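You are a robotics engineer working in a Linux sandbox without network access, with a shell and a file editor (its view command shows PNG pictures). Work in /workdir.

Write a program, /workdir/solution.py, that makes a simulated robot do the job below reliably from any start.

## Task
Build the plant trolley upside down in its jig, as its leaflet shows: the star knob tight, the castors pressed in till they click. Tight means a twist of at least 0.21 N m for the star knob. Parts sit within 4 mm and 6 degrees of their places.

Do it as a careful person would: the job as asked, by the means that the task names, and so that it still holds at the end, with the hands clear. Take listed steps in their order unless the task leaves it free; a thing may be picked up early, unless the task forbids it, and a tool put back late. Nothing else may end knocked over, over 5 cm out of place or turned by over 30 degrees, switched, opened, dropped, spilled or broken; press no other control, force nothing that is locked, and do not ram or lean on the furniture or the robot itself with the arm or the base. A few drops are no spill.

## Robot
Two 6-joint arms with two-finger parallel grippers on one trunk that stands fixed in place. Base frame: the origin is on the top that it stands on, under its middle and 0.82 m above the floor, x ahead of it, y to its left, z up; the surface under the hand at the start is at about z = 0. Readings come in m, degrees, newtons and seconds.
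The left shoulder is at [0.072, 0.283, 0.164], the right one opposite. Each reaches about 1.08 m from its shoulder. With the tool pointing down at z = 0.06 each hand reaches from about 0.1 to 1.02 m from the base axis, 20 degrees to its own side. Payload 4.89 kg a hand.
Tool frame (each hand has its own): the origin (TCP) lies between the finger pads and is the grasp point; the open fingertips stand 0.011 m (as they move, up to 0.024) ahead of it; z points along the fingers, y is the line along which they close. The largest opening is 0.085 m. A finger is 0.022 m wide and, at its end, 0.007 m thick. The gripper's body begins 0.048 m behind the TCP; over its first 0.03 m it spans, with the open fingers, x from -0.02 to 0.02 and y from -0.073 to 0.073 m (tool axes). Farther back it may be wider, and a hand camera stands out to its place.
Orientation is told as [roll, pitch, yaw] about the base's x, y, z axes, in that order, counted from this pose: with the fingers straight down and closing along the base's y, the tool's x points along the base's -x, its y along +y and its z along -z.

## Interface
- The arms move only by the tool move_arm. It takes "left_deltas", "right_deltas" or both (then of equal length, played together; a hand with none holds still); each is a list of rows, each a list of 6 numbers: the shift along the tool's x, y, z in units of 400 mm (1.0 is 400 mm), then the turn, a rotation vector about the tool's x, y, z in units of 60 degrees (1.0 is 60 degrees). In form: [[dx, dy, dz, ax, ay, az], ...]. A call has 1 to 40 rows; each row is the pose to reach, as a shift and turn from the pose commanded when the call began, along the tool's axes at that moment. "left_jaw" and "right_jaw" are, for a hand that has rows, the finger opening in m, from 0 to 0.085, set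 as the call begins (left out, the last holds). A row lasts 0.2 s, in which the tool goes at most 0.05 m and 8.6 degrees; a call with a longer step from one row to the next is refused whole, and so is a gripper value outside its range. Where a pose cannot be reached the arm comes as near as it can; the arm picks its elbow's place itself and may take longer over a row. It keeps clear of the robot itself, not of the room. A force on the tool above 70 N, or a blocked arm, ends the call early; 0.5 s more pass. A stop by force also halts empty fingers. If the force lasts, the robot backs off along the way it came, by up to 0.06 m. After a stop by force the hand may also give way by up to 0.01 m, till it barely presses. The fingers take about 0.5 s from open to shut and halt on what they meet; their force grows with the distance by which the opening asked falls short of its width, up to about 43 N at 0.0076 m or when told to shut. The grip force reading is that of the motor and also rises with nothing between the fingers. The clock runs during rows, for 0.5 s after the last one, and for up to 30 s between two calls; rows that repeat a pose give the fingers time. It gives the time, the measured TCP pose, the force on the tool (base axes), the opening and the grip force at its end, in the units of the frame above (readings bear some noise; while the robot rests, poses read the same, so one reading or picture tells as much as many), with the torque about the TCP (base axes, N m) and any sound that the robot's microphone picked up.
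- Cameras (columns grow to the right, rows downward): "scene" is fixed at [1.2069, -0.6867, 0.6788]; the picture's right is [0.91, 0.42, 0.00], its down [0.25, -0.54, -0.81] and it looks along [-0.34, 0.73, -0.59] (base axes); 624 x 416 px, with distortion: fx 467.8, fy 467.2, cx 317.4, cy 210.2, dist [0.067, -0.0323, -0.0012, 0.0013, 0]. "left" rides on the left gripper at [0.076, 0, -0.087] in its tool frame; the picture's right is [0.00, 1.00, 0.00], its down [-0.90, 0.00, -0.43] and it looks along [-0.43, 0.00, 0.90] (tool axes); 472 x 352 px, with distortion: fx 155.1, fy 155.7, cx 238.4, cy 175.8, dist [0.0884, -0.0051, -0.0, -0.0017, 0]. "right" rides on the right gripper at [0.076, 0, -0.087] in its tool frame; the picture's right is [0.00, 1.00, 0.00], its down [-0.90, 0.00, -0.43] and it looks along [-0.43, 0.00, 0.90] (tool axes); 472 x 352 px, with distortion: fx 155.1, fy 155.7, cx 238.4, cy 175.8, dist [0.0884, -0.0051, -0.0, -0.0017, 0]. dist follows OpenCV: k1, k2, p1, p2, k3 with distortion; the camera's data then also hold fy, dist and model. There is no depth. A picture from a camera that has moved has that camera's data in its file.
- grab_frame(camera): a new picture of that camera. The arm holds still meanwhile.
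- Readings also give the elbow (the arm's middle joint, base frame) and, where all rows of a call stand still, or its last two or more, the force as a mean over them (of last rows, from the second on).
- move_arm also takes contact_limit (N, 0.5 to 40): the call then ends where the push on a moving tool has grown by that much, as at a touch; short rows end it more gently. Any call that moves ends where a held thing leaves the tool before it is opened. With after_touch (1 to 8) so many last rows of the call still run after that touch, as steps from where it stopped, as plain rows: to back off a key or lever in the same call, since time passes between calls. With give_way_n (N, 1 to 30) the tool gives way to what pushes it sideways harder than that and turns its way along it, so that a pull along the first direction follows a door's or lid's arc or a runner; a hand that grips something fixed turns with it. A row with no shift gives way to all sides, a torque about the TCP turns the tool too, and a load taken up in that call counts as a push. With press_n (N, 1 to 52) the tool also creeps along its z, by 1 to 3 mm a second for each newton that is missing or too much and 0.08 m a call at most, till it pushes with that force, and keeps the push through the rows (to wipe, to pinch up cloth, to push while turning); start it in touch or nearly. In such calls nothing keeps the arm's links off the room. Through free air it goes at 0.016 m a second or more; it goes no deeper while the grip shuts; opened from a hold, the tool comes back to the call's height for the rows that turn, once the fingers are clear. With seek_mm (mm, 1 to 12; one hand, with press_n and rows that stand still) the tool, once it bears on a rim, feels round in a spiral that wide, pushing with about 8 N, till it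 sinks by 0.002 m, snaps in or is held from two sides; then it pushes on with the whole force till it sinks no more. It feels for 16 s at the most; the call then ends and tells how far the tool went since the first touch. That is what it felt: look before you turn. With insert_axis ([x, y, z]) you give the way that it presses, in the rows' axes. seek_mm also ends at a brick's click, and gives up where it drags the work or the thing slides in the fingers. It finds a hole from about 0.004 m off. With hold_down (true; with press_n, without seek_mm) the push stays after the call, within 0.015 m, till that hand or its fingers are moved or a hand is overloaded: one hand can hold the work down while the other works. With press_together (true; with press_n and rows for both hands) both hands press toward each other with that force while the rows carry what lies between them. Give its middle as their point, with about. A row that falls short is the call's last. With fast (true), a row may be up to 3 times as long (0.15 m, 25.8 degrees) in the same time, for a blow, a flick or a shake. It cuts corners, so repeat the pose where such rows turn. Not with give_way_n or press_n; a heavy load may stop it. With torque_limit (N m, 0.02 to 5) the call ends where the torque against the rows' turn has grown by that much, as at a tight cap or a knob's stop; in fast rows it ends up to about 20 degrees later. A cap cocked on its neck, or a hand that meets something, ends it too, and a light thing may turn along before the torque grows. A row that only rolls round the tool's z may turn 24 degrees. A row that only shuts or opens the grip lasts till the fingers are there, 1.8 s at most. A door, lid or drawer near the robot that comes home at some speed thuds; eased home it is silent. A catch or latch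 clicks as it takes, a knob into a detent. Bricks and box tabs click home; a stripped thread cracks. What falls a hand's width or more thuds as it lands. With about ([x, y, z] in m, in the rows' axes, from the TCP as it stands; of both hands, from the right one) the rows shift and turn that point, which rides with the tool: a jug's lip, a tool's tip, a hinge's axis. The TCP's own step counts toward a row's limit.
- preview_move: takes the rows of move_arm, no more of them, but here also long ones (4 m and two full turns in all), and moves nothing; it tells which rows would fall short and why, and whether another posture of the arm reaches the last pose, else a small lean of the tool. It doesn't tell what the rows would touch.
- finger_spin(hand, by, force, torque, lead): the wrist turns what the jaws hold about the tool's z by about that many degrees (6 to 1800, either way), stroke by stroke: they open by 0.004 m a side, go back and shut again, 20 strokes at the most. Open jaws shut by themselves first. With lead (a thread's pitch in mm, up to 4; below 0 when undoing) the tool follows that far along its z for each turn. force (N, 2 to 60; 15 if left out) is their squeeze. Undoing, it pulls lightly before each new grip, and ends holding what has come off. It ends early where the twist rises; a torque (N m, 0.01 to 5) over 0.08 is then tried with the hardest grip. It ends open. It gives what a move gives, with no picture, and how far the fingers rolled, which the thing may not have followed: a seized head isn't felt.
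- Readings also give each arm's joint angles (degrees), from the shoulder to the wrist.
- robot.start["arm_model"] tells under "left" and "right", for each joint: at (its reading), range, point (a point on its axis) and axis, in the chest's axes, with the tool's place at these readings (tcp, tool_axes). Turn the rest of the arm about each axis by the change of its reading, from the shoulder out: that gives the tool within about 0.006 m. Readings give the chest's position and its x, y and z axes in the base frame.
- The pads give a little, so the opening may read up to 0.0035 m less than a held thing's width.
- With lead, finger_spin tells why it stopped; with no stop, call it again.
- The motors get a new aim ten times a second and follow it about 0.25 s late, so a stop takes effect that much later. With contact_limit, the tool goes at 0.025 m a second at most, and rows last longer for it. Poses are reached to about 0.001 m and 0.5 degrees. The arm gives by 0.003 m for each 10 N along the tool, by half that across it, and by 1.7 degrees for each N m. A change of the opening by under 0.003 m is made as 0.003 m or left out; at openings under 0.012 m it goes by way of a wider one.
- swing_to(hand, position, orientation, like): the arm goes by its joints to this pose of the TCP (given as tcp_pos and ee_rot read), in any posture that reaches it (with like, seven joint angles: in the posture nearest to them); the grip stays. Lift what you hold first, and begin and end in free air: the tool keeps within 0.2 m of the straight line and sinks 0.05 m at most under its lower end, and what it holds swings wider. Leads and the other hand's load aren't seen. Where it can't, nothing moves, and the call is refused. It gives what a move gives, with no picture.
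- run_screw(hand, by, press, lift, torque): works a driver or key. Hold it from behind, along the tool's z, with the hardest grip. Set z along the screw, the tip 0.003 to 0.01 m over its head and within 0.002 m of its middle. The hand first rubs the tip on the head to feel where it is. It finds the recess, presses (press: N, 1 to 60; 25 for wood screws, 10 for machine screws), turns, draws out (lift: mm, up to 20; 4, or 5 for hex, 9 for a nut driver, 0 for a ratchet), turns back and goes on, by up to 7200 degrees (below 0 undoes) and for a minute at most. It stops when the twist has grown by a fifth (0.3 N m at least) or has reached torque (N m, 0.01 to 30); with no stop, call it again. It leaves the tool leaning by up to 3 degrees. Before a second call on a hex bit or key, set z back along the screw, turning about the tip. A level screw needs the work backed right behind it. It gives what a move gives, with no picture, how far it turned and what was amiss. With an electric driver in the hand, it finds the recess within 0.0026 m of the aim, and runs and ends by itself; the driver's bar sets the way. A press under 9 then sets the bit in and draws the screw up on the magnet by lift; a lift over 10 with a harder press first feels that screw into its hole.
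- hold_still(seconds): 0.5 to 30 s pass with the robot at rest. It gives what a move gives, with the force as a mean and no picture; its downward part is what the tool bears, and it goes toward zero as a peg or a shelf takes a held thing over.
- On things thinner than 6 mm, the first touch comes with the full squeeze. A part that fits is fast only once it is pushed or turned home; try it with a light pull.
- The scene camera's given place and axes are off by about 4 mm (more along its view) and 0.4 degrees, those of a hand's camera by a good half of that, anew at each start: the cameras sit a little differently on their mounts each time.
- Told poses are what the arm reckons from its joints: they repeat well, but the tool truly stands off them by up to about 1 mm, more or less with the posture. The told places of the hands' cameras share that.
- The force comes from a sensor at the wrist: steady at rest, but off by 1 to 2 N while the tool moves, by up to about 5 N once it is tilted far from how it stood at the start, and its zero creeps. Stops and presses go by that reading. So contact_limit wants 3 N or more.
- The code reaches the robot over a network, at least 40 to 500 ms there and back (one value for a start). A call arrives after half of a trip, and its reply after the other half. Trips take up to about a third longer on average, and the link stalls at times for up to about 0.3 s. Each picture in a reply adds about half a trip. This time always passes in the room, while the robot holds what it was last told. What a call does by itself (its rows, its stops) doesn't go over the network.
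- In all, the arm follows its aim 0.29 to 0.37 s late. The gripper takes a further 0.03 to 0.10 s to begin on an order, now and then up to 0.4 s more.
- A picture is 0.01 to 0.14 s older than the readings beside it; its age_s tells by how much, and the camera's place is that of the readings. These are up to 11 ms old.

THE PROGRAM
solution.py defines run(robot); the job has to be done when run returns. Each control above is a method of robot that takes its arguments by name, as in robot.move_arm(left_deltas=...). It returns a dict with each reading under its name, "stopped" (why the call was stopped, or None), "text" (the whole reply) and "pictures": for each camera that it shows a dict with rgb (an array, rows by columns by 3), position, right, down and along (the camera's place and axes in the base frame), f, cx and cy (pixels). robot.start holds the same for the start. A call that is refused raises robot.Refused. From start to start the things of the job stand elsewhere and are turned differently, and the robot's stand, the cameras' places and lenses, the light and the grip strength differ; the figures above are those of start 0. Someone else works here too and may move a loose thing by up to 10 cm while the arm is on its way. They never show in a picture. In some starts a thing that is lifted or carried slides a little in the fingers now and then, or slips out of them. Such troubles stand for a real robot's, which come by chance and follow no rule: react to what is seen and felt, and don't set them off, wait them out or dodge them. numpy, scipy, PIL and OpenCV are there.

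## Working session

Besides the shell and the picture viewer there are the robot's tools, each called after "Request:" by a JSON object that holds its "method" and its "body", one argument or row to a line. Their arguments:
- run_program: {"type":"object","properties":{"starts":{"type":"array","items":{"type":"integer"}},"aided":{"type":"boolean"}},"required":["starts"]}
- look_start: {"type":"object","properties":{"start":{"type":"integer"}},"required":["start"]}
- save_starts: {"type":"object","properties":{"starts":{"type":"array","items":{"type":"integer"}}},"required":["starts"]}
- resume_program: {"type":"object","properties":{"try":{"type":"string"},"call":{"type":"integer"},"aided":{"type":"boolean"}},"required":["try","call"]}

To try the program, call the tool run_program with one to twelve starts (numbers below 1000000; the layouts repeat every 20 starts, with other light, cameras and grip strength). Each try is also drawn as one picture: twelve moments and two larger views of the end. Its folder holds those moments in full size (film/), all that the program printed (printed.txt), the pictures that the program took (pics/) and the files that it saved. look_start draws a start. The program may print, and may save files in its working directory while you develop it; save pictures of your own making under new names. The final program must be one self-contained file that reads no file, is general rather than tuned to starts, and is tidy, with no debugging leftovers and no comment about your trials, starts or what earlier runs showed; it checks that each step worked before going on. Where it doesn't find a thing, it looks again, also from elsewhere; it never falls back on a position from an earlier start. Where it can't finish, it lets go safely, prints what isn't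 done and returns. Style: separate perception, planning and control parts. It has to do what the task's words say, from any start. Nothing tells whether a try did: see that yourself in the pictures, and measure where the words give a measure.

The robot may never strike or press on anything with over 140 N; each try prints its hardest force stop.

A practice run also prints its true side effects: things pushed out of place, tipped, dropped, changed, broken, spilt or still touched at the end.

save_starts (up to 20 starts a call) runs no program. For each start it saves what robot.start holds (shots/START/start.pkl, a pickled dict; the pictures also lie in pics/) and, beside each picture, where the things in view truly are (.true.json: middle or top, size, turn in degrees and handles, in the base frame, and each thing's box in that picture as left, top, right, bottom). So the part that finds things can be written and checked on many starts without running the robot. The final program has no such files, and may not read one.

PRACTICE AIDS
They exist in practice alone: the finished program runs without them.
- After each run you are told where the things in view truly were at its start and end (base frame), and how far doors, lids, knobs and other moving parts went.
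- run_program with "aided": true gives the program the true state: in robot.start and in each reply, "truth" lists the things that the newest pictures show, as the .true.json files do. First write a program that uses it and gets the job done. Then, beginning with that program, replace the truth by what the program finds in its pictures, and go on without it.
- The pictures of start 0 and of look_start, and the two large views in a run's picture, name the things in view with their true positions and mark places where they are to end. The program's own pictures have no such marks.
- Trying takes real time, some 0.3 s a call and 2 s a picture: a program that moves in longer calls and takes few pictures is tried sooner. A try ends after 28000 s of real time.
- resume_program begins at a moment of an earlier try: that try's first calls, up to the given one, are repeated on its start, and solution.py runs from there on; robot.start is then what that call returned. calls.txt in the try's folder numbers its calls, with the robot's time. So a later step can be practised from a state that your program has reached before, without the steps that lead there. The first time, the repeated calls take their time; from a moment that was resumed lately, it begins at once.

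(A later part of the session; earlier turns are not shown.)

```bash
cd /workdir; cat src/1_perception.py | head -330
```

```text
# ======================================================================================
# Perception
# ======================================================================================

FAINTEST_EDGE = 5.0             # grey levels a pixel
GREYS = {'white', 'steel', 'tyre', 'dark'}
BLEED = 0.4                     # pixels by which a light patch may look wider than it is


def blurred(image, pixels):
    return cv2.GaussianBlur(image.astype(np.float32), (0, 0), pixels)


def quantile(values, weights, share):
    order = np.argsort(values)
    return values[order][np.searchsorted(np.cumsum(weights[order]), share * weights.sum())]


class View:
    """A picture with its camera's geometry and the things that stand in the camera's way."""

    def __init__(self, picture, told, mount=np.zeros(6), screens=(), side=None):
        self.rgb = blurred(np.asarray(picture['rgb'])[..., :3], 0.6)
        self.focal = np.array([picture['f'], picture.get('fy', picture['f'])])
        self.centre = np.array([picture['cx'], picture['cy']])
        self.lens = np.array(picture.get('dist', np.zeros(5)), float)
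        self.told, self.screens, self.side = told, list(screens), side
        self.remount(mount)

    @staticmethod
    def of_scene(picture):
        told = frame(*picture['position'])
        left, _, right = np.linalg.svd(np.array([picture['right'], picture['down'], picture['along']]).T)
        told[:3, :3] = left @ right
        return View(picture, told)

    @staticmethod
    def of_hand(picture, tool, opening, mount, side):
        """The camera's place follows from the tool's pose, so that what it sees is placed as the fingers need it."""
        return View(picture, tool @ CAMERA_IN_TOOL, mount, [(tool, gripper_pieces(opening))], side)

    def remount(self, mount):
        self.pose = twisted(self.told, mount)

    def among(self, parts):
        """The same view, knowing that these parts may hide what lies behind them."""
        view = copy.copy(self)
        view.screens = self.screens + [(part.pose, part.kind.pieces) for part in parts]
        return view

    def balance(self, board):
        """Scales the colours so that the lit parts of the kit's board, the bluest thing there, have its usual one."""
        points = carried(board.pose, cuboid(BOARD.low * (1, 1, 0), BOARD.high, (60, 60, 1)))
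        points = points[self.shows(points)]
        if len(points) > 20:
            colours, areas = self.colours(self.project(points)) + 1, length(points - place(self.pose), axis=1) ** -2
            blueness = np.log(colours) @ (-0.5, -0.5, 1.0)
            bare = blueness > quantile(blueness, areas, 0.8) - 0.05
            colours, light = colours[bare], colours[bare].sum(axis=1)
            lit = (light >= quantile(light, areas[bare], 0.5)) & (light <= quantile(light, areas[bare], 0.9))
            scaled = self.rgb * (BOARD_COLOUR / np.median(colours[lit], axis=0)).astype(np.float32)
            clipped = np.clip((self.rgb - 235) / 15, 0, 1)
            self.rgb = scaled + clipped * (scaled.max(axis=-1, keepdims=True) - scaled)

    def flat(self, points):
        local = (points - place(self.pose)) @ self.pose[:3, :3]
        return local[..., :2] / np.maximum(local[..., 2:], 1e-3)

    def project(self, points):
        x, y = np.moveaxis(np.clip(self.flat(points), -2.5, 2.5), -1, 0)
        k1, k2, p1, p2, k3 = self.lens
        square = x * x + y * y
        bounded = np.minimum(square, 4.0)
        scale = 1 + bounded * (k1 + bounded * (k2 + bounded * k3))
        bent = [x * scale + 2 * p1 * x * y + p2 * (square + 2 * x * x),
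                y * scale + p1 * (square + 2 * y * y) + 2 * p2 * x * y]
        return np.stack(bent, axis=-1) * self.focal + self.centre

    def colours(self, pixels, image=None):
        image = self.rgb if image is None else image
        flat = pixels.reshape(-1, 2).astype(np.float32)
        padded = np.vstack([flat, np.zeros((-len(flat) % 512 + 512, 2), np.float32)]).reshape(-1, 512, 2)
        values = cv2.remap(image, padded, None, cv2.INTER_LINEAR, borderMode=cv2.BORDER_REPLICATE)
        return values.reshape(-1, 3)[:len(flat)].reshape(pixels.shape[:-1] + (3,))

    def shows(self, points):
        """Which points lie in the picture with nothing known in front of them."""
        pixels = self.project(points)
        seen = np.all((pixels > 3) & (pixels < np.array(self.rgb.shape[1::-1]) - 4), axis=-1)
        seen &= (points - place(self.pose)) @ self.pose[:3, 2] > 0.01
        for pose, pieces in self.screens:
            local, eye = carried(inverse(pose), points), place(inverse(pose) @ self.pose)
            for piece in pieces:
                if piece.solid:
                    seen &= ~crosses(local, eye, piece.planes, grow=0.001)
        return seen

    def silhouette(self, clouds):
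        """Which pixels some convex solids cover."""
        covered = np.zeros(self.rgb.shape[:2], np.uint8)
        for cloud in clouds:
            ahead = cloud[np.abs(self.flat(cloud)).max(axis=1) < 2.5]
            if len(ahead):
                cv2.fillConvexPoly(covered, cv2.convexHull(self.project(ahead).round().astype(np.int32)), 1)
        return covered > 0

    def shows_well(self, kind, pose):
        """Whether the picture shows a whole part, and from above."""
        steep = unit(place(self.pose) - place(pose))[2] > 0.65
        return steep and self.shows(carried(pose, 0.2 * kind.middle + 0.8 * cuboid(kind.low, kind.high))).all()


@dataclass
class Outline:
    """Samples of the edges that a part would show: points in its axes and normals in the picture."""
    points: np.ndarray
    normals: np.ndarray
    contrasts: np.ndarray
    owners: np.ndarray


def outline_of(view, kind, pose, spacing=1.5):
    eye = place(inverse(pose) @ view.pose)
    samples = [np.zeros((0, 9))]
    for number, piece in enumerate(kind.pieces):
        edge_on = not piece.solid and abs(unit(eye - piece.cloud.mean(axis=0)) @ piece.normal) < 0.25
        if piece.contrast is None or edge_on:
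            continue
        flat = view.flat(carried(pose, piece.cloud)) * view.focal
        order = cv2.convexHull(flat.astype(np.float32), returnPoints=False)[:, 0]
        order = np.r_[order, order[0]][::-1 if piece.hole else 1]
        run = np.r_[0, np.cumsum(length(np.diff(flat[order], axis=0), axis=1))]
        count = int(np.clip(run[-1] / spacing, 12, 160))
        steps = (np.arange(count) + 0.5) * run[-1] / count
        before, points, after = (np.stack([np.interp((steps + ahead) % run[-1], run, axis)
                                           for axis in piece.cloud[order].T], axis=1) for ahead in (-0.7, 0, 0.7))
        along = unit(view.project(carried(pose, after)) - view.project(carried(pose, before)))
        seen = view.shows(carried(pose, points))
        for other in kind.pieces:
            if other.solid and other is not piece:
                blends = piece.solid and other.stuff == piece.stuff
                seen &= ~crosses(points, eye, other.planes, -0.0003, -1.0 if blends else 0.0)
        samples.append(np.c_[points, along[:, 1], -along[:, 0], np.tile(piece.contrast + (number,), (count, 1))][seen])
    samples = np.vstack(samples)
    return Outline(samples[:, :3], samples[:, 3:5], samples[:, 5:8], samples[:, 8].astype(int))


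def edge_strength(view, pixels, outline):
    """How sharply the colour steps at these pixels (..., sample, 2) in the way the outline expects."""
    step = (view.colours(pixels - 0.7 * outline.normals) - view.colours(pixels + 0.7 * outline.normals)) / 1.4
    return np.where(outline.contrasts.any(axis=1), (step * outline.contrasts).sum(axis=-1), length(step, axis=-1))


def nearest_edges(view, pixels, outline, reach):
    """For each sample: how far along its normal the picture's edge lies, and how much to trust it."""
    offsets = np.arange(-reach - 0.5, reach + 0.75, 0.5)
    strength = edge_strength(view, pixels + offsets[:, None, None] * outline.normals, outline)
    strength *= 200 / (view.colours(pixels).mean(axis=-1) + 50)
    inner, before, after = strength[1:-1], strength[:-2], strength[2:]
    peaks = np.where((inner >= before) & (inner >= after), inner, 0)
    best = (peaks * np.exp(-0.5 * (offsets[1:-1, None] / reach) ** 2)).argmax(axis=0), np.arange(len(pixels))
    bend = np.minimum(before[best] - 2 * inner[best] + after[best], -1e-6)
    gaps = offsets[1:-1][best[0]] + 0.25 * np.clip((before[best] - after[best]) / bend, -1, 1)
    return gaps, np.clip((peaks[best] - 0.6 * FAINTEST_EDGE) / (1.4 * FAINTEST_EDGE), 0, 1)


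def tints(colours):
    """Lightness, and how warm and how green the colours are for it."""
    red, green, blue = np.moveaxis(colours, -1, 0)
    light = (red + green + blue) / 3 + 1
    return light, (red - blue) / light, (green - (red + blue) / 2) / light


def looks_like(stuff, colours):
    """Which colours could be this stuff, in light or shade."""
    light, warm, verdant = tints(colours)
    plain = (verdant < 0.12) & (warm < 0.2)
    return {'green': verdant > 0.09,
            'wood': (warm > -0.1) & (verdant < 0.15),
            'white': (verdant < 0.12) & (warm < 0.13) & (light > 80),
            'steel': plain,
            'tyre': plain & (light > 45),
            'dark': plain & (light < 125),
            None: light > 0}[stuff]


def stands_out_as(stuff, colours):
    """How much, from 0 to 1, the colours are this stuff rather than board, wood or shadow."""
    light, warm, verdant = tints(colours)
    grey = np.minimum.reduce([(0.1 - verdant) / 0.04, (0.15 - warm) / 0.08, (warm + 0.23) / 0.07])
    return np.clip({'green': (verdant - 0.1) / 0.1,
                    'wood': np.minimum((warm - 0.05) / 0.1, (0.15 - verdant) / 0.05),
                    'white': np.minimum(grey, (light - 100) / 80),
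                    'steel': np.minimum(grey, (light - 70) / 50),
                    'tyre': np.minimum(grey, (light - 40) / 80),
                    'dark': np.minimum(grey, (140 - light) / 40),
                    'paper': np.minimum.reduce([grey, (warm + 0.14) / 0.06, (light - 60) / 30]),
                    'cool': 1 - warm / 0.4,
                    'shade': np.minimum((140 - light) / 60, (0.15 - verdant) / 0.05)}[stuff], 0, 1)


def right_stuff(view, kind, pixels, outline):
    """Which samples have their piece's colour on its side of the outline."""
    colours = view.colours(pixels - 2.0 * outline.normals)
    right = np.zeros(len(pixels), bool)
    for number in np.unique(outline.owners):
        own = outline.owners == number
        right[own] = looks_like(kind.pieces[number].stuff, colours[own])
    return right


def fit(views, kind, guess, spread, pivot=None, reaches=(3.0, 2.0, 2.0, 1.5)):
    """Moves a pose till the part's outline lies on the pictures' edges, allowing for light that bleeds over them.

    spread tells how far the pose may be off, as three shifts and three turns along the pivot's axes.
    Returns the pose and the share of the outline that the pictures bear out.
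    """
    pivot = frame(*place(guess)) if pivot is None else pivot
    held = inverse(pivot) @ guess
    scale = np.r_[spread[:3], np.radians(spread[3:])]
    state = np.zeros(7)
    for reach in reaches:
        pose = twisted(pivot, state[:6] * scale) @ held
        nudged = twisted(pivot, (state[:6] + 0.01 * np.eye(6)) * scale) @ held
        slopes, gaps, trust, tinted, shares = [], [], [], [], []
        for view in views:
            outline = outline_of(view, kind, pose)
            pixels = view.project(carried(pose, outline.points))
            moves = ((view.project(carried(nudged, outline.points)) - pixels) * outline.normals).sum(axis=-1).T / 0.01
            inner, outer = (view.colours(pixels + way * outline.normals).mean(axis=-1) for way in (-2.5, 2.5))
            bleed = BLEED * np.tanh((inner - outer) / 50)
            pixels += state[6] * bleed[:, None] * outline.normals
            found = nearest_edges(view, pixels, outline, reach)
            slopes.append(np.c_[moves, bleed])
            gaps.append(found[0])
            trust.append(found[1])
            tinted.append(right_stuff(view, kind, pixels, outline))
            shares.append(1 / np.maximum(np.bincount(outline.owners)[outline.owners], 12) ** 0.7)
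        slopes, gaps, trust, tinted, shares = map(np.concatenate, (slopes, gaps, trust, tinted, shares))
        if len(gaps) < 10:
            return guess, 0.0
        step = np.zeros(7)
        for _ in range(5):
            weights = trust / (1 + ((gaps - slopes @ step) / (0.3 * reach)) ** 2) ** 2
            step = np.linalg.solve(slopes.T * weights @ slopes + np.eye(7), slopes.T * weights @ gaps - state)
        state += step
    leeway = 0.7 + 0.0005 * views[0].focal[0] / length(place(guess) - place(views[0].pose))
    agreed = trust * tinted * (np.abs(gaps - slopes @ step) < leeway)
    return twisted(pivot, state[:6] * scale) @ held, float(np.average(agreed, weights=shares))


def sweep(view, kind, guess, radius, yaws=(0,), axes=np.eye(3)[:2]):
    """The pose near a guess, shifted along two axes and turned about the vertical, with the strongest edges."""
    pitch = max(length(place(guess) - place(view.pose)) / view.focal[0], radius / 12)
    steps = np.arange(-np.ceil(radius / pitch), np.ceil(radius / pitch) + 1) * pitch
    shifts = np.stack(np.meshgrid(steps, steps), axis=-1).reshape(-1, 2) @ axes
    best, best_pose = -np.inf, guess
    for yaw in yaws:
        pose = shifted(frame(yaw=yaw) @ shifted(guess, -place(guess)), place(guess))
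        outline = outline_of(view, kind, pose, spacing=2.5)
        if len(outline.points) >= 8:
            strength = edge_strength(view, view.project(carried(pose, outline.points) + shifts[:, None]), outline)
            score = np.tanh(strength / (4 * FAINTEST_EDGE)).mean(axis=1)
            if score.max() > best:
                best, best_pose = score.max(), shifted(pose, shifts[score.argmax()])
    return best_pose


def find_sheet(views, stuff, sheet, guess, reach, step):
    """Where near a guess a rectangle has its stuff just inside its edges and not just outside, or None.

    reach tells how far to look: two level shifts and a turn.
    """
    middle, half = (sheet.high + sheet.low) / 2, (sheet.high - sheet.low) / 2
    grid = cuboid((-1, -1, 0), (1, 1, 0), (16, 16, 1))
    border = grid[np.abs(grid).max(axis=1) == 1]
    steps = [np.arange(-extent, extent + 1e-6, pitch) for extent, pitch in zip(reach, (step, step, 200 * step))]
    shifts = np.array(list(itertools.product(*steps[:2], [0.0])))
    turns = [shifted(frame(yaw=yaw) @ shifted(guess, -place(guess)), place(guess)) for yaw in steps[2]]
    scores = np.zeros((len(turns), len(shifts)))
    for view in views:
        image = blurred(np.dstack([stands_out_as(stuff, view.rgb)] * 3), 1.5)
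        image[[0, -1]] = image[:, [0, -1]] = 0.5
        for (number, turn), way in itertools.product(enumerate(turns), (-1, 1)):
            pixels = view.project(carried(turn, middle + border * (half + way * step)) + shifts[:, None])
            scores[number] -= way * view.colours(pixels, image)[..., 0].mean(axis=1)
    turn, shift = np.unravel_index(scores.argmax(), scores.shape)
    return shifted(turns[turn], shifts[shift]) if scores.max() > 0.25 else None


def fit_sheet(views, sheet, guess):
    return fit(views, sheet, guess, (0.01, 0.01, 0, 0, 0, 2), reaches=(12.0, 8.0, 5.0, 3.0, 2.0))[0]


def find_board(view):
    """The kit's board, cool-coloured on the warm table within the hands' reach, or None."""
    pose = find_sheet([view], 'cool', BOARD, frame(0.75, 0.0, BOARD_THICKNESS), (0.35, 0.4, 12), 0.015)
    return None if pose is None else Part(BOARD, fit_sheet([view], BOARD, pose))


def find_leaflet(view, board):
    """The leaflet that leans behind the board, or None."""
    behind = board.pose @ frame(BOARD.low[0] - 0.09, 0.0, -BOARD_THICKNESS, pitch=LEAFLET_SLOPE)
    pose = find_sheet([view], 'paper', LEAFLET, behind, (0.11, 0.4, 10), 0.01)
    return None if pose is None else Part(LEAFLET, fit_sheet([view], LEAFLET, pose))


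def sight_board(views, board):
    """Brings the board's pose up to date from the hands' pictures; the scene camera may be some cm off."""
    pose = find_sheet(views, 'cool', BOARD, board.pose, (0.05, 0.05, 4), 0.005)
    board.pose = fit_sheet(views, BOARD, board.pose if pose is None else pose)


def sight_leaflet(views, leaflet):
    """The same for the leaflet."""
    for reach, step in (((0.05, 0.05, 4), 0.005), ((0.006, 0.006, 1.2), 0.0015)):
        pose = find_sheet(views, 'paper', LEAFLET, leaflet.pose, reach, step)
        leaflet.pose = leaflet.pose if pose is None else pose


def find_labels(views, board):
    """The white label on the board's far edge, if there is one, since it could be taken for a part."""
    pose = find_sheet(views, 'white', LABEL, board.pose @ frame(x=BOARD.high[0] - 0.015), (0.009, 0.36, 0), 0.003)
    return [] if pose is None else [Part(LABEL, pose, fitted=True)]


def likely_spots(view, board, patch, height, most):
    """Points at a height over the board where the picture shows a patch of some stuff, the clearest first."""
```

```bash
cd /workdir; cat src/1_perception.py | tail -n +331
```

```text
    stuff, size, _ = patch
    pitch = 0.002
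    points = carried(shifted(board.pose, UP * height), level_grid(BOARD.high + 0.12, pitch))
    shown = view.shows(points.reshape(-1, 3)).reshape(points.shape[:2])
    likeness = stands_out_as(stuff, view.colours(view.project(points))) * shown
    centre, surround = (blurred(likeness, share * size / pitch) for share in (0.3, 0.6))
    clearness = (centre - surround) * shown * (unit(place(view.pose) - points)[..., 2] > 0.6)
    peaks = (clearness > 0.04) & (clearness == cv2.dilate(clearness, np.ones((9, 9))))
    return points[peaks][np.argsort(-clearness[peaks])][:most]


LEVEL_SPREAD = (0.005, 0.005, 0, 0, 0, 6)
LEAST_MATCH, SURE_MATCH = 0.5, 0.7


def borne_out(kind, pose, match):
    """Whether a match is good enough. A lying castor has faint edges: grey on blue and black on black."""
    return match > (0.38 if kind.edges(pose) is CASTOR.whole else LEAST_MATCH)


def recognise(view, kind, guess, radius):
    """The part standing upright with its middle near a guess, turned any way, and how well the picture bears it out."""
    middle = kind.middle * (1, 1, 0)
    span = 1 if kind.turns is ROUND else 360 // len(kind.turns)
    tries = []
    for yaw in range(0, span, 12):
        pose = frame(*place(guess), yaw=yaw) @ frame(*-middle) @ frame(pitch=kind.droop)
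        tries.append(fit([view], kind, sweep(view, kind, pose, radius), LEVEL_SPREAD, reaches=(2.5, 1.5)))
    tries.sort(key=lambda found: -found[1])
    return max((fit([view], kind, pose, LEVEL_SPREAD) for pose, _ in tries[:4]), key=lambda found: found[1])


def sight(view, part, world, radius=0.006):
    """Brings a resting part's pose up to date from a picture. Tells whether it is there."""
    view, edges = view.among(world.near(part.middle, part)), part.kind.edges(part.pose)
    yaws = range(-32, 33, 8) if edges is KNOB else (0,)
    pose, match = fit([view], edges, sweep(view, edges, part.pose, radius, yaws), LEVEL_SPREAD)
    there = borne_out(part.kind, pose, match)
    if there:
        part.pose = pose
    return there


def sight_seat(view, seat, world):
    """Brings the pose of the part that carries a seat up to date, going by the seat's hole where it has one.

    Tells whether that part is there.
    """
    seen = sight(view, seat.base, world, 0.004)
    if seat.kind in (GUARD, SOCKET):
        hole = shifted(seat.pose, -UP * place(seat.offset)[2])
        found, match = fit([view.among(world.near(place(hole), seat.base))], HOLE, hole, LEVEL_SPREAD)
        if match > LEAST_MATCH:
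            seat.base.pose = shifted(seat.base.pose, place(found) - place(hole))
    return seen


def stuff_maps(view, kind, world):
    """For each stuff of a kind: how much each pixel speaks for it (1) or against it (-1); 0 on known look-alikes."""
    stuffs = set(kind.appearance.stuffs)
    alike = {None} | stuffs | (GREYS if stuffs & GREYS else set())
    known = view.silhouette(carried(pose, piece.cloud) for pose, pieces in view.among(world.things()).screens
                            for piece in pieces if piece.solid and piece.stuff in alike)
    if 'wood' in stuffs:
        known |= ~view.silhouette([world.board.cloud])
    known[[0, -1]] = known[:, [0, -1]] = True
    return {stuff: blurred(np.where(known, 0.0, 2 * stands_out_as(stuff, view.rgb) - 1), 1.0) for stuff in stuffs}


def stray_spots(views, kind, world, near, radius):
    """Points where the pictures show a kind's colours on nothing known, the clearest and the nearest first."""
    pitch, size = 0.003, np.sort(kind.high - kind.low)[1]
    plane = level_grid(BOARD.high + 0.08, pitch)
    layers = np.array([carried(world.board.pose, plane + UP * (0.3 * size + raised)) for raised in (0, 0.012, 0.024)])
    total, count = np.zeros((2,) + layers.shape[:3], np.float32)
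    for view in views:
        likeness = np.clip(np.max(list(stuff_maps(view, kind, world).values()), axis=0) + 0.5, 0, 1)
        shown = view.shows(layers.reshape(-1, 3)).reshape(count.shape) & (unit(place(view.pose) - layers)[..., 2] > 0.6)
        total += shown * view.colours(view.project(layers), np.dstack([likeness] * 3))[..., 0] ** 3
        count += shown
    clearness = np.array([blurred(layer, 0.25 * size / pitch) - blurred(layer, 0.7 * size / pitch)
                          for layer in total / (count + 0.5)])
    clearness /= 1 + (layers[..., 2] - world.floor) / 0.2
    best = clearness.max(axis=0)
    peaks = np.argwhere((best > 0.02) & (best == cv2.dilate(best, np.ones((13, 13)))))
    spots = [(layers[clearness[:, i, j].argmax(), i, j], best[i, j]) for i, j in peaks]
    ranked = [(value / (1 + (length((spot - near)[:2]) / radius) ** 2), spot) for spot, value in spots]
    return [spot for value, spot in sorted(ranked, key=lambda item: -item[0]) if value > 0.015]


def coverage(views, maps, kind, poses):
    """For each pose, how well the part's silhouettes would cover its colours in the pictures."""
    look, total = kind.appearance, 0.0
    points = carried(poses, look.points)
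    for view, images in zip(views, maps):
        to_eye = np.einsum('ij,ijk->ik', place(view.pose) - points.mean(axis=1), poses[:, :3, :3])
        areas = look.areas[(to_eye @ look.DIRECTIONS.T).argmax(axis=1)]
        pixels = view.project(points).astype(np.float32)
        for stuff, image in images.items():
            own = look.stuffs == stuff
            total += (cv2.remap(image, pixels[:, own].copy(), None, cv2.INTER_LINEAR) * areas[:, own]).sum(axis=1)
    return total / len(views)


def climb(score, pivot, spread, count):
    """Scatters poses round a pivot and lets each climb a score. Returns those that kept up, the best first."""
    random = np.random.default_rng(0)
    spread = np.r_[spread[:3], np.radians(spread[3:])]
    poses = twisted(pivot, random.normal(size=(count, 6)) * spread)
    scores = score(poses)
    for step in range(48):
        stride = np.minimum(spread, [0.005] * 3 + [0.3 * (step % 2)] * 3) * 0.95 ** step
        tried = twisted(poses, random.normal(size=(len(poses), 6)) * stride)
        gains = score(tried) - scores
        poses[gains > 0], scores = tried[gains > 0], scores + np.maximum(gains, 0)
        if step % 8 == 7:
            best = np.argsort(-scores)[:int(0.65 * len(scores))]
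            poses, scores = poses[best], scores[best]
    return poses


def distinct(poses, kind, most):
    """The first poses that are clearly turned against each other."""
    kept = []
    for pose in poses:
        alike = turned(pose, kind.turns)[:, :3, :3]
        if len(kept) < most and all(np.einsum('ijk,jk->i', alike, other[:3, :3]).max() < 2.9 for other in kept):
            kept.append(pose)
    return kept


def settled(kind, pose, world):
    """A measured pose, set right: level if it nearly is, and bearing on the nearest support under the part."""
    if kind is WASHER and pose[2, 2] < 0:
        pose = pose @ frame(*2 * kind.middle, roll=180)
    if abs(pose[2, 2]) > 0.993 and kind is not CROSS_BEAM:
        pose = frame(*Part(kind, pose).middle, heading(pose), roll=180 * (pose[2, 2] < 0)) @ frame(*-kind.middle)
    cloud = carried(pose, kind.cloud)
    gaps = [cloud[:, 2] - world.ground(cloud)]
    for thing in world.near(place(pose)):
        gap = cloud[:, 2] - thing.cloud[:, 2].max()
        gaps.append(gap[(gap > -0.003) & (thing.box.distance(cloud - np.outer(gap + 0.001, UP)) < 0)])
    least = np.concatenate(gaps).min()
    return shifted(pose, -least * UP) if least < 0.003 else pose


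def find_tumbled(views, kind, point, world):
    """The part that lies near a point, any way up, as (pose, match)."""
    maps = [stuff_maps(view, kind, world) for view in views]
    things = world.near(point)
    views = [view.among(things) for view in views]
    size, centred = kind.high - kind.low, frame(*-kind.middle)
    boxes = [thing.box for thing in things if thing.kind is not CASTOR and thing.box.distance(point) < length(size)]

    def likelihood(poses):
        """Its colours count for a pose; reaching into the ground or, unless upright, into things counts against it."""
        clouds = carried(poses, kind.appearance.points[:40])
        tipped = poses[:, 2, 2:3] < 0.99
        sunk = [world.ground(clouds) - clouds[..., 2]] + [-box.distance(clouds) * tipped for box in boxes]
        return coverage(views, maps, kind, poses) - np.clip(np.max(sunk, axis=(0, 2)) - 0.002, 0, None) / 0.02

    def best_fit(guesses):
        spread, reaches = (0.004, 0.004, 0.004, 10, 10, 10), (4.0, 3.0, 2.0, 2.0, 1.5)
        found = [fit(views, kind.whole, guess, spread, guess @ inverse(centred), reaches) for guess in guesses]
        scores = likelihood(np.array([pose for pose, _ in found]))
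        best = (scores + [match for _, match in found]).argmax()
        return found[best][0], found[best][1] * (scores[best] > 0.1)

    shift = max(0.008, size.max() / 7)
    scatter = (shift, shift, 0.008, kind.tumbles, kind.tumbles, 170)
    swarm = climb(lambda poses: likelihood(poses @ centred), frame(*point), scatter, 1500)
    pose, match = best_fit(distinct(swarm @ centred, kind, 16))
    if kind is CASTOR:          # its wheels look the same however far it has rolled
        rolls = [frame(*AXLE, pitch=pitch) @ inverse(frame(*AXLE)) for pitch in range(-28, 29, 7)]
        pose, match = best_fit(pose @ np.array(rolls))
    return settled(kind, pose, world), match


def between_pads(tool):
    """A frame between the finger pads, with y across them and z along them as steeply down as can be."""
    return tool @ frame(z=0.015, pitch=np.degrees(np.arctan2(-tool[2, 0], -tool[2, 2])))


def find_gripped(view, tool, load):
    """How a part lies in the fingers that closed on it where it rested, and how well the picture bears that out."""
    kind, pivot, taken = load.part.kind, between_pads(tool), tool @ load.hold
    spread = (0.001, 0.002, 0.0002, 0.2, 0.3, 8.0 if kind is KNOB else 0.3)
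    guesses = {aside: shifted(taken, aside * pivot[:3, 0]) for aside in (0, -0.0025, 0.0025)}
    found = [(*fit([view], kind.edges(taken), guess, spread, pivot, (4.0, 3.0, 2.0, 1.5)), aside)
             for aside, guess in guesses.items()]
    pose, match, _ = max(found, key=lambda item: item[1] - 20 * abs(item[2]))
    return (inverse(tool) @ pose, match) if match > LEAST_MATCH else (load.hold, 0.0)


def find_held(view, tool, load):
    """How a carried part lies in the fingers: as before or, if the picture tells so, slid and tipped."""
    hold = load.hold if load.match else find_gripped(view, tool, load)[0]
    kind, pivot, taken = load.part.kind, between_pads(tool), tool @ hold
    edges = kind.edges(taken)
    pose, match = fit([view], edges, taken, (0.00005, 0.001, 0.00005, 0.1, 0.1, 0.1), pivot, (3.0, 2.0, 1.5))
    taken = pose if match > LEAST_MATCH else taken
    found = [(max(match, 0.35) + 0.17, taken)]
    if match < max(load.match, 0.7) - 0.12:
        slides = np.arange(-0.004 * bool(load.doubts), 0.027, 0.003)
        for slide, tip in itertools.product(slides, (0, -6, 6, -14, 14, -25, 25, -38, 38)):
            slid, sway = pivot @ frame(z=slide), 400 * max(slide - 0.005, 0)
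            guess = slid @ frame(pitch=tip) @ inverse(pivot) @ taken
            if Part(kind, guess).box.distance(place(tool @ frame(z=0.02))) < 0.004:
                spread = (0.0004, 0.0005, 0.002, 0.2, 1 + abs(tip) / 4 + sway, 0.3)
                pose, match = fit([view], edges, guess, spread, slid)
                tipped = tilt(inverse(taken) @ pose) - 1.5 * sway
                found.append((match - np.interp(tipped, (0, 8, 40), (0, 0.1, 0.18)), pose))
    pose = max(found, key=lambda item: item[0])[1]
    if length(place(pose) - place(taken)) > 0.01:
        pivot = shifted(pivot, Part(kind, pose).middle - place(pivot))
        pose = fit([view], edges, pose, (0.002, 0.0005, 0.002, 0.2, 8, 0.3), pivot, (3.0, 3.0, 2.0, 2.0))[0]
    return inverse(tool) @ pose


def find_beams(views, world):
    """Beams that lie flat, known by their pairs of holes, as (pose, match)."""
    holes = []
    for view in views:
        for spot in likely_spots(view, world.board, HOLE.patches[0], HOLE.stands, 16):
            pose, match = fit([view], HOLE, sweep(view, HOLE, frame(*spot), 0.004), LEVEL_SPREAD)
            if match > LEAST_MATCH and all(length(place(pose) - hole) > 0.01 for hole in holes):
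                holes.append(place(pose))
    guesses = [frame(*(a + b) / 2, yaw=np.degrees(np.arctan2(*(b - a)[1::-1])))
               for a, b in itertools.combinations(holes, 2) if abs(length(a - b) - 2 * HOLE_PITCH) < 0.012]
    return [max((fit([view], STUDDED_BEAM, guess, LEVEL_SPREAD) for view in views
                 if view.shows(carried(guess, circle(HOLE_PITCH, count=2))).any()), key=lambda found: found[1])
            for guess in guesses]


def find_parts(views, kind, world):
    """All upright parts of a kind that the pictures agree on, as (pose, match), the best first."""
    if kind is CROSS_BEAM:
        return sorted((item for item in find_beams(views, world) if item[1] > SURE_MATCH), key=lambda item: -item[1])
    found = []
    for view, patch in itertools.product(views, kind.patches):
        for spot in likely_spots(view, world.board, patch, kind.stands + patch[2], 12):
            if any(match > 0.85 and Part(kind, pose).box.distance(spot) < 0 for pose, match in found):
                continue
            pose, match = recognise(view, kind, frame(*spot[:2], world.floor + kind.stands), 0.3 * patch[1])
            if match > LEAST_MATCH and view.shows_well(kind, pose):
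                matches = [match] + [fit([other], kind, sweep(other, kind, pose, 0.003), LEVEL_SPREAD)[1]
                                     for other in views if other is not view and other.shows_well(kind, pose)]
                found.append((pose, sum(matches) / (len(matches) + 0.15)))
    return sorted((item for item in found if item[1] > LEAST_MATCH), key=lambda item: -item[1])


def find_marks(views, world):
    """Round holes at the heights where the kit has them, as (kind, pose)."""
    marks = []
    for kind, view in itertools.product((SOCKET, GUARD, HOLE), views):
        patch = kind.patches[0]
        for spot in likely_spots(view, world.board, patch, kind.stands + patch[2], 10):
            if all(length(spot - place(pose)) > 0.025 for _, pose in marks):
                pose, match = recognise(view, kind, frame(*spot[:2], world.floor + kind.stands), 0.3 * patch[1])
                if match > 0.85 and view.shows_well(kind, pose):
                    marks.append((SOCKET if kind is SOCKET else HOLE, pose))
    return marks


def calibrate(views, marks):
    """How a hand's camera truly sits on its mount, from round marks that it saw from several sides."""
    mount = np.zeros(6)
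    spread = np.r_[[0.003] * 3, [np.radians(0.25)] * 3]
    points = np.array([place(pose) for _, pose in marks])
    for radius in (0.008, 0.002):
        sightings = []
        for view, (number, (kind, _)) in itertools.product(views, enumerate(marks)):
            view.remount(mount)
            guess = frame(*points[number])
            around = carried(guess, circle(0.02, count=8))
            if view.shows(around).all() and unit(place(view.pose) - points[number])[2] > 0.7:
                pose, match = fit([view], kind, sweep(view, kind, guess, radius), LEVEL_SPREAD)
                if match > 0.65:
                    sightings.append((view, number, view.project(place(pose))))

        def misses(values):
            moved = points + np.c_[values[6:].reshape(-1, 2), np.zeros(len(points))] * 0.01
            errors = [values]
            for view, number, pixel in sightings:
                view.remount(values[:6] * spread)
                errors.append((view.project(moved[number]) - pixel) / 0.3)
            return np.concatenate(errors)

        solved = least_squares(misses, np.r_[mount / spread, np.zeros(2 * len(points))], loss='soft_l1', f_scale=1.5)
        mount = solved.x[:6] * spread
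        points[:, :2] += solved.x[6:].reshape(-1, 2) * 0.01
    for view in views:
        view.remount(mount)
    return mount, len(sightings), float(np.median(np.abs(solved.fun[len(solved.x):])) * 0.3 if sightings else np.inf)
```

```bash
cd /workdir; cat src/2_planning.py
```

```text
# ======================================================================================
# Planning
# ======================================================================================

SIDES = ('left', 'right')
LEANS = (0, 4, 8, 12, 16, 20, 23, 25, 27, 30, 33)
ROW_SHIFT, ROW_TURN = 0.04, 8.0
FINGER_PLAY = 0.014             # how much wider than a part the fingers open
LINK_HEIGHT = 0.06              # that the arm keeps over the table
MOVE_COST = 4.0                 # of setting a part down on its way, in units of strain
EASY_COST = 25.0                # under which a plan is taken without seeking a longer one


class ArmModel:
    """The links of one arm, for telling whether it reaches a pose and where they lie then."""

    def __init__(self, start, side):
        model = start['arm_model'][side]
        chest = np.array(start['chest axes'])
        points = np.array(model['point']) @ chest + start['chest position']
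        axes = np.array(model['axis']) @ chest
        self.base = points[0]
        self.upper, self.fore = (length(np.cross(points[b] - points[a], axes[1])) for a, b in ((1, 3), (3, 4)))
        self.offset = (points[5] - points[0]) @ axes[1]
        self.wrist = abs((points[6] - points[5]) @ axes[5])
        self.tool = abs((np.array(model['tcp']) - model['point'][5]) @ model['axis'][6])
        widest = np.radians(model['range'][3][1])
        self.span = np.sqrt(self.upper ** 2 + self.fore ** 2 - 2 * self.upper * self.fore * np.cos(widest))
        self.most_roll = model['range'][6][1]

    def solve(self, poses):
        """For each pose: reach to spare, bearing, wrist roll, and spheres (x, y, z, radius) around the links."""
        along = poses[:, :3, 2]
        hub = place(poses) - self.tool * along
        out = hub - self.base
        bearing = np.arctan2(out[:, 1], out[:, 0]) - np.arcsin(np.clip(self.offset / length(out[:, :2], axis=1), -1, 1))
        ahead = np.c_[np.cos(bearing), np.sin(bearing), np.zeros(len(poses))]
        across = np.cross(UP, ahead)
        neck = unit(np.cross(along, across))
        knuckle = hub - self.wrist * neck
        wrist = knuckle - self.offset * across
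        stretch = length(wrist - self.base, axis=1)
        rise = np.arcsin((wrist - self.base)[:, 2] / stretch) + np.arccos(np.clip(
            (self.upper ** 2 + stretch ** 2 - self.fore ** 2) / (2 * self.upper * stretch), -1, 1))
        elbow = self.base + self.upper * (np.cos(rise)[:, None] * ahead + np.sin(rise)[:, None] * UP)
        front = -poses[:, :3, 0]
        roll = np.degrees(np.arctan2((np.cross(front, neck) * along).sum(axis=1), (front * neck).sum(axis=1)))
        inward, housing = np.sign(self.offset) * across, elbow + 0.235 * (wrist - elbow)
        links = [(elbow + 0.02 * inward, elbow + 0.14 * inward, 0.058, 4),
                 (elbow + 0.007 * inward, housing + 0.007 * inward, 0.052, 5),
                 (housing + 0.007 * inward, wrist + 0.007 * inward, 0.0455, 14),
                 (wrist, knuckle, 0.041, 6), (knuckle, hub, 0.041, 4), (hub, hub + 0.084 * along, 0.04, 4)]
        spheres = [np.c_[a + (b - a) * share, np.full(len(poses), radius)]
                   for a, b, radius, count in links for share in np.linspace(0, 1, count)]
        return self.span - stretch, np.degrees(bearing), roll, np.stack(spheres, axis=1)


def gripper_spheres(opening):
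    """Spheres (x, y, z, radius) round the gripper, its fingertips as far out as when they close on something."""
    tip, gap = fingertip_reach(opening - FINGER_PLAY), opening / 2
    finger = [(x, gap + y, tip, 0.0) for x in (-PAD_WIDTH / 2, PAD_WIDTH / 2) for y in (0.0, 0.007)]
    finger += [(x, gap + 0.008, tip - 0.018, 0.008) for x in (-0.004, 0.004)]
    finger += [(0.0, gap + 0.0035, tip - 0.0035, 0.0035)]
    finger += [(0.0, gap + 0.015, tip - 0.038, 0.015), (0.0, 0.053, -0.063, 0.02)]
    body = [(0, 0, -0.085, 0.04), (0, 0, -0.125, 0.04), (*place(CAMERA_IN_TOOL), 0.025)]
    return np.vstack([finger, np.array(finger) * (1, -1, 1, 1), body])


def load_spheres(load):
    kind = load.part.kind
    points = cuboid(kind.low, kind.high, ((kind.high - kind.low) / 0.02).astype(int) + 2)
    return np.c_[carried(load.hold, points), np.zeros(len(points))]


def leaning(yaw, lean=0.0, towards=0.0):
    """A tool pose at the origin, the fingers leaning out of the vertical towards a heading."""
    return frame(yaw=towards, pitch=-lean) @ frame(yaw=yaw - towards) @ FINGERS_DOWN


def look_pose(work):
    """The pose from which the hand's camera shows the spot where the fingers are to work."""
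    look = work @ frame(x=-0.04, z=-0.07)
    look[..., 2, 3] = np.maximum(look[..., 2, 3], work[..., 2, 3] + 0.045)
    return look


def way_out(tool, part, width):
    """The shift that takes open fingers clear of a part: upwards, but along the faces of the pads."""
    way = unit(UP - tool[2, 1] * tool[:3, 1])
    lowest = (carried(tool, gripper_spheres(width + FINGER_PLAY)[:4, :3]) @ way).min()
    return way * ((part.cloud @ way).max() - lowest + 0.01)


@dataclass
class Grip:
    """A tool pose in a part's axes. With a plain one, from above and across its y, the part can be fitted."""
    pose: np.ndarray
    width: float
    cost: float
    plain: bool


@functools.cache
def plain_grips(kind):
    grips, deepest = [], max(depth for _, depth in kind.grasps)
    for (spot, depth), lean, way, yaw in itertools.product(kind.grasps, LEANS, (1, -1), (0, 180)):
        if lean or way > 0:
            slope = np.radians(lean)
            aside = max(PAD_WIDTH / 2 - kind.bite / max(np.tan(slope), 1e-6), 0.0) * np.cos(slope)
            tip = frame(spot + way * aside, kind.middle[1], PAD_WIDTH / 2 * np.sin(slope) - depth)
            grips.append(Grip(tip @ leaning(yaw, way * lean) @ frame(z=-fingertip_reach(kind.width)), kind.width,
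                              600 * (deepest - depth), plain=kind is not KNOB or not lean))
    return grips


@functools.cache
def pinch_grips(kind):
    """Grips from all round each of a kind's pinches, where no wider bit of the part comes between the pads."""
    grips, points = [], surface_points(kind.pieces)[0]
    holds = ((0.0, 0.011, 1.0), (0.0, 0.006, 1.5), (0.0, 0.003, 3.0), (0.006, 0.004, 3.0), (-0.006, 0.004, 3.0))
    for (pinch, width), pitch, yaw, (aside, past, cost) in itertools.product(kind.pinches, ROUND, (0, 180), holds):
        tip = pinch @ frame(pitch=pitch) @ frame(x=aside, z=past, yaw=yaw)
        x, y, z = carried(inverse(tip), points).T
        covered = (np.abs(x) < PAD_WIDTH / 2 + 0.0015) & (z < 0.0015)
        if np.abs(y[covered]).max() < width / 2 + 0.0008 and z[covered].min() > -0.06:
            grips.append(Grip(tip @ frame(z=-fingertip_reach(width)), width, cost, plain=False))
    return grips


@dataclass
class Transfer:
    """One hand's way to take a part, turned about its z, and to put it somewhere."""
    cost: float
    side: str
    part: Part
    turn: float
    grip: Grip
    target: Seat

    @property
    def pick(self):
        return self.part.pose @ frame(yaw=self.turn) @ self.grip.pose


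class Planner:
    def __init__(self, start, world):
        self.arms = {side: ArmModel(start, side) for side in SIDES}
        self.world = world

    def margins(self, side, poses, opening, without=None, load=None):
        """For each pose, what is to spare: reach, wrist roll, room for the links and room for the hand."""
        arm = self.arms[side]
        reach, _, roll, links = arm.solve(poses)
        link_gaps = np.minimum(self.world.leaflet.box.distance(links[..., :3]), links[..., 2] - LINK_HEIGHT)
        link_room = (link_gaps - links[..., 3]).min(axis=1)
        spheres = np.vstack([gripper_spheres(opening)] + ([load_spheres(load)] if load else []))
        centres = carried(poses, spheres[:, :3])
        hand_room = (centres[..., 2] - self.world.ground(centres) - spheres[:, 3]).min(axis=1)
        for box in [thing.box for thing in self.world.things(without)]:
            near = (box.distance(place(poses)) < 0.2) & (reach > -0.01)
            hand_room[near] = np.minimum(hand_room[near], (box.distance(centres[near]) - spheres[:, 3]).min(axis=1))
        return reach, arm.most_roll - np.abs(roll), link_room, hand_room

    def strain(self, side, poses, opening, without=None):
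        """How ill each pose suits the arm; infinite where it can't be taken."""
        reach, roll, link_room, hand_room = self.margins(side, poses, opening, without)
        possible = (reach > 0.002) & (roll > 2) & (link_room > 0.002) & (hand_room > 0)
        tight = sum(weight * np.exp(-np.maximum(margin, -0.02) / scale) for margin, weight, scale in (
            (reach, 3, 0.006), (roll, 3, 3.0), (link_room, 20, 0.007), (hand_room, 2, 0.003)))
        lean = np.degrees(np.arccos(np.clip(-poses[:, 2, 2], -1, 1)))
        camera_low, fingers_askew = np.maximum(-poses[:, 2, 0], 0), np.abs(poses[:, 2, 1])
        return np.where(possible, tight + lean / 20 + 4 * (camera_low + fingers_askew), np.inf)

    def work_strain(self, side, part, poses, grips, leeway=0.001, most_slant=0.22):
        """The same for holding a part at each pose by each grip, where the fingers may stop short by some leeway."""
        tools = poses[:, None] @ np.array([grip.pose for grip in grips])
        upward = tools[..., 2, :3]
        fair = (upward[..., 2] < -0.47) & (upward[..., 0] > -0.67) & (np.abs(upward[..., 1]) < most_slant)
        strains = np.full(fair.shape, np.inf)
        widths = np.array([grip.width for grip in grips])
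        for width in np.unique(widths):
            chosen = fair & (widths == width)
            work = tools[chosen]
            strain, over = np.zeros(len(work)), shifted(work, (part.kind.travel + 0.012) * UP)
            for weight, stage in ((1.0, shifted(work, leeway * UP)), (0.3, over), (0.3, look_pose(work))):
                left = np.isfinite(strain)
                if left.any():
                    strain[left] += weight * self.strain(side, stage[left], width + FINGER_PLAY, part)
            strains[chosen] = strain
        return strains

    def put_strain(self, side, part, seat, grips):
        """For each of a seat's turns and each grip, the strain of putting a part there."""
        strains = self.work_strain(side, part, turned(seat.pose, seat.turns), grips, 0.004 if seat.final else 0.001)
        return np.where([grip.plain or not seat.final for grip in grips], strains, np.inf)

    def pick_strain(self, side, part, grips):
        """For each of a part's turns and each grip, the strain of taking it, which is more where that failed before."""
        poses = turned(part.pose, part.kind.turns)
        strains = self.work_strain(side, part, poses, grips, most_slant=0.6) + [grip.cost for grip in grips]
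        tools = poses[:, None] @ np.array([grip.pose for grip in grips])
        for failed in part.failed:
            likeness = np.abs(tools[..., :3, 1] @ failed[:3, 1]) + tools[..., :3, 2] @ failed[:3, 2]
            strains += 8 * np.exp(5 * (likeness - 2))
        return strains

    def free_spots(self, without, room, apart):
        """Points on the board with nothing within some room, the freest first and some way apart."""
        steps = [np.arange(room - half, half - room + 1e-6, 0.025) for half in BOARD.high[:2]]
        spots = carried(self.world.board.pose, list(itertools.product(*steps, [0.0])))
        gaps = np.min([thing.box.distance(spots + 0.01 * UP) for thing in self.world.things(without)], axis=0)
        chosen = []
        for index in np.argsort(-gaps)[:np.count_nonzero(gaps > room)]:
            if all(length(spots[index] - spot) > apart for spot in chosen):
                chosen.append(spots[index])
        return chosen

    def stops(self, part, rests, apart):
        """Where a part may be left on its way: on free spots of the board, a castor also in an empty socket."""
        kind, board, stops = part.kind, self.world.board, []
        for (roll, pitch), spot in itertools.product(rests, self.free_spots(part, 0.05, apart)):
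            lying = Part(kind, frame(roll=roll, pitch=pitch))
            rest = shifted(lying.pose, -np.r_[lying.middle[:2], lying.cloud[:, 2].min()])
            span = 360 if (roll + pitch) % 180 else 360 // len(kind.turns)
            stops += [Seat(kind, board, inverse(board.pose) @ frame(*spot, yaw) @ rest, final=False)
                      for yaw in range(0, span, 30)]
        taken = [place(castor.pose) for castor in self.world.all(CASTOR) if castor is not part]
        for socket in self.world.all(SOCKET) if kind is CASTOR else ():
            if socket.fitted and length(taken - place(socket.pose), axis=1).min() > 0.01:
                stops += [Seat(kind, socket, frame(yaw=yaw), final=False) for yaw in range(0, 360, 30)]
        return stops

    def onward(self, part, seat, stops, grips):
        """For the seat and each stop: the least cost of getting a part that is left there into the seat."""
        costs = np.array([grip.cost for grip in grips])
        strains = np.array([[self.put_strain(side, part, target, grips).min(axis=0) for side in SIDES]
                            for target in [seat] + stops])
        left = np.r_[0.0, np.full(len(stops), np.inf)]
        for _ in range(6):
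            in_hand = (strains + left[:, None, None]).min(axis=0)
            left[1:] = MOVE_COST + (strains[1:] + costs + in_hand).min(axis=(1, 2))
        return left, strains + left[:, None, None]

    def choices(self, part, rests):
        """Ever wider choices of stops and grips: none, upright for changing hands, and lying for turning it over."""
        kind = part.kind
        yield [], plain_grips(kind)
        yield self.stops(part, [rest for rest in rests if not any(rest)], 0.03), plain_grips(kind)
        yield self.stops(part, rests, 0.09), plain_grips(kind) + pinch_grips(kind)

    def transfer(self, parts, seat):
        """The first move of the easiest way to bring one of the parts into a seat, or None."""
        options, rests, lies = [], seat.kind.rests, parts[0].pose
        if tilt(lies) > 45 and all(frame(roll=roll, pitch=pitch)[2, :3] @ lies[2, :3] < 0.97 for roll, pitch in rests):
            rests += (attitude(lies),)
        for stops, grips in self.choices(parts[0], rests):
            targets = [seat] + stops
            left, totals = self.onward(parts[0], seat, stops, grips)
            for part, (number, side) in itertools.product(parts, enumerate(SIDES)):
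                picks = self.pick_strain(side, part, grips)
                index = (picks.min(axis=0) + totals[:, number].min(axis=0)).argmin()
                grip, stop = grips[index], totals[:, number, index].argmin()
                cost, turn, target_turn = self.least_roll(side, part, targets[stop], grip, picks[:, index])
                options.append(Transfer(cost + left[stop], side, part, turn, grip, targets[stop].turned(target_turn)))
            best = min(options, key=lambda option: option.cost)
            if best.cost < EASY_COST:
                break
        return best if np.isfinite(best.cost) else None

    def least_roll(self, side, part, target, grip, picks):
        """The cost and the turns at both ends of a move, taking those that roll the wrist least."""
        first, second = (self.arms[side].solve(turned(pose, turns) @ grip.pose)[2]
                         for pose, turns in ((part.pose, part.kind.turns), (target.pose, target.turns)))
        rolling = np.abs(first[:, None]) / 600 + np.abs(first[:, None] - second) / 300
        costs = picks[:, None] + self.put_strain(side, part, target, [grip]).T + rolling
        pick, put = np.unravel_index(costs.argmin(), costs.shape)
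        return costs.min(), part.kind.turns[pick], target.turns[put]

    def target(self, side, load, seat):
        """Where to put a part as it lies in the fingers now, or None."""
        part, options = load.part, []
        grip = Grip(inverse(load.hold), load.width, 0.0, plain=load.doubts < 2)
        for stops, grips in self.choices(part, part.kind.rests):
            for target, left in zip([seat] + stops, self.onward(part, seat, stops, grips)[0]):
                costs = self.put_strain(side, part, target, [grip])[:, 0] + left
                options.append((costs.min(), target.turned(target.turns[costs.argmin()])))
            cost, target = min(options, key=lambda option: option[0])
            if cost < EASY_COST:
                break
        return target if np.isfinite(cost) and load.doubts < 4 else None

    def drag(self, part):
        """How shut fingers can draw a part into the open: the side, the pose on its top and the shift; or None."""
        cloud, boxes = part.cloud, [thing.box for thing in self.world.near(part.middle, part)]
        top = cloud[cloud[:, 2] > cloud[:, 2].max() - 0.002].mean(axis=0)
        inward = unit((place(self.world.board.pose) - top) * (1, 1, 0))
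        shift = max(circle(0.03, count=16), key=lambda way: 0.1 * way @ inward + sum(
            min([box.distance(cloud + share * way).min() for box in boxes] + [0.03]) for share in (0.2, 0.6, 1.0)))
        options = []
        for side in SIDES:
            poses = self.fan(side, top, ROUND) @ frame(z=-fingertip_reach(0.0))
            strains = sum(self.strain(side, shifted(poses, way), 0.0, part)
                          for way in (0.002 * UP, shift + 0.002 * UP, 0.03 * UP))
            options.append((strains.min(), side, poses[strains.argmin()]))
        strain, side, pose = min(options, key=lambda option: option[0])
        return (side, pose, shift) if np.isfinite(strain) else None

    def fan(self, side, point, yaws):
        """Tool poses at a point, with the fingers leaning more and more away from the shoulder."""
        bearing = np.degrees(np.arctan2(*(point - self.arms[side].base)[1::-1]))
        return np.array([frame(*point) @ leaning(heading(self.world.board.pose) + yaw, lean, bearing)
                         for yaw in yaws for lean in LEANS])

    def viewpoints(self, side, point, yaws, offset):
        """For each yaw that allows one, the easiest pose at some offset from a point; and what they cost together."""
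        poses, cost = [], 0.0
        for yaw in yaws:
            fan = np.concatenate([self.fan(side, point, [yaw]) @ frame(*offset) @ frame(z=-back) for back in (0, 0.03)])
            strains = self.strain(side, fan, FULL_OPENING) + np.repeat((0, 2), len(LEANS))
            cost += min(strains.min(), 30)
            poses += [fan[strains.argmin()]] if np.isfinite(strains.min()) else []
        return poses, cost

    def park(self, side):
        """A pose over the board's end, out of the other hand's way."""
        corner = (BOARD.low[0] + 0.06, np.sign(self.arms[side].base[1]) * (BOARD.high[1] - 0.04), 0.19)
        return frame(*carried(self.world.board.pose, [corner])[0]) @ FINGERS_DOWN

    def between(self, side, start, goal):
        """Poses along the straight way to a goal, turning the way round that the wrist allows."""
        ends = np.array([start, goal])
        _, bearing, roll, _ = self.arms[side].solve(ends)
        axis = np.cross(-UP, ends[:, :3, 2])
        leans = unit(axis) * np.arcsin(np.clip(length(axis, axis=1, keepdims=True), 0, 1))
        upright = Rotation.from_rotvec(-leans).as_matrix() @ ends[:, :3, :3] @ FINGERS_DOWN[:3, :3]
        yaws = bearing + roll + wrapped(np.array([heading(turn) for turn in upright]) - bearing - roll)
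        turn = abs(yaws[1] - yaws[0]) + np.degrees(length(leans[1] - leans[0]))
        count = int(np.ceil(max(length(place(goal) - place(start)) / ROW_SHIFT, turn / ROW_TURN, 1e-6)))
        shares = np.arange(1, count + 1)[:, None] / count
        poses = np.array([frame(yaw=yaw) @ FINGERS_DOWN for yaw in yaws[0] + (yaws[1] - yaws[0]) * shares[:, 0]])
        tips = Rotation.from_rotvec(leans[0] + (leans[1] - leans[0]) * shares).as_matrix()
        poses[:, :3, :3] = tips @ poses[:, :3, :3]
        return shifted(poses, place(start) + (place(goal) - place(start)) * shares)

    def route(self, side, start, goal, opening, load=None):
        """Poses that lead to a goal, passing as low as leaves room all round."""
        without = load.part if load else None
        at_ends = [margin.min() for margin in self.margins(side, np.array([start, goal]), opening, without, load)]
        wanted = np.minimum((0.004, 1.0, 0.03, 0.02), np.array(at_ends) - 0.001)
        best, choice = np.inf, None
        for height, along_tool in itertools.product(np.arange(min(start[2, 3], goal[2, 3]), 0.45, 0.02), (True, False)):
            corners = [start]
            for end in (start, goal):
                way = end[:3, 2] / end[2, 2] if along_tool else UP
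                corners += [shifted(end, (height - end[2, 3]) * way)] if end[2, 3] < height - 0.005 else []
            legs = [self.between(side, a, b) for a, b in zip(corners, corners[1:] + [goal])]
            poses = np.concatenate([np.concatenate([leg, leg[-1:]]) for leg in legs])[:-1]
            steps = np.diff(np.vstack([place(start), place(poses)]), axis=0)
            fine = np.concatenate([poses, shifted(poses, -steps / 2)])
            least = np.array([margin.min() for margin in self.margins(side, fine, opening, without, load)])
            lack = np.maximum(wanted - least, 0) @ (3.0, 0.001, 1.0, 2.0)
            if lack < best - 0.001:
                best, choice = lack, poses
            if best < 0.001:
                break
        return choice
```

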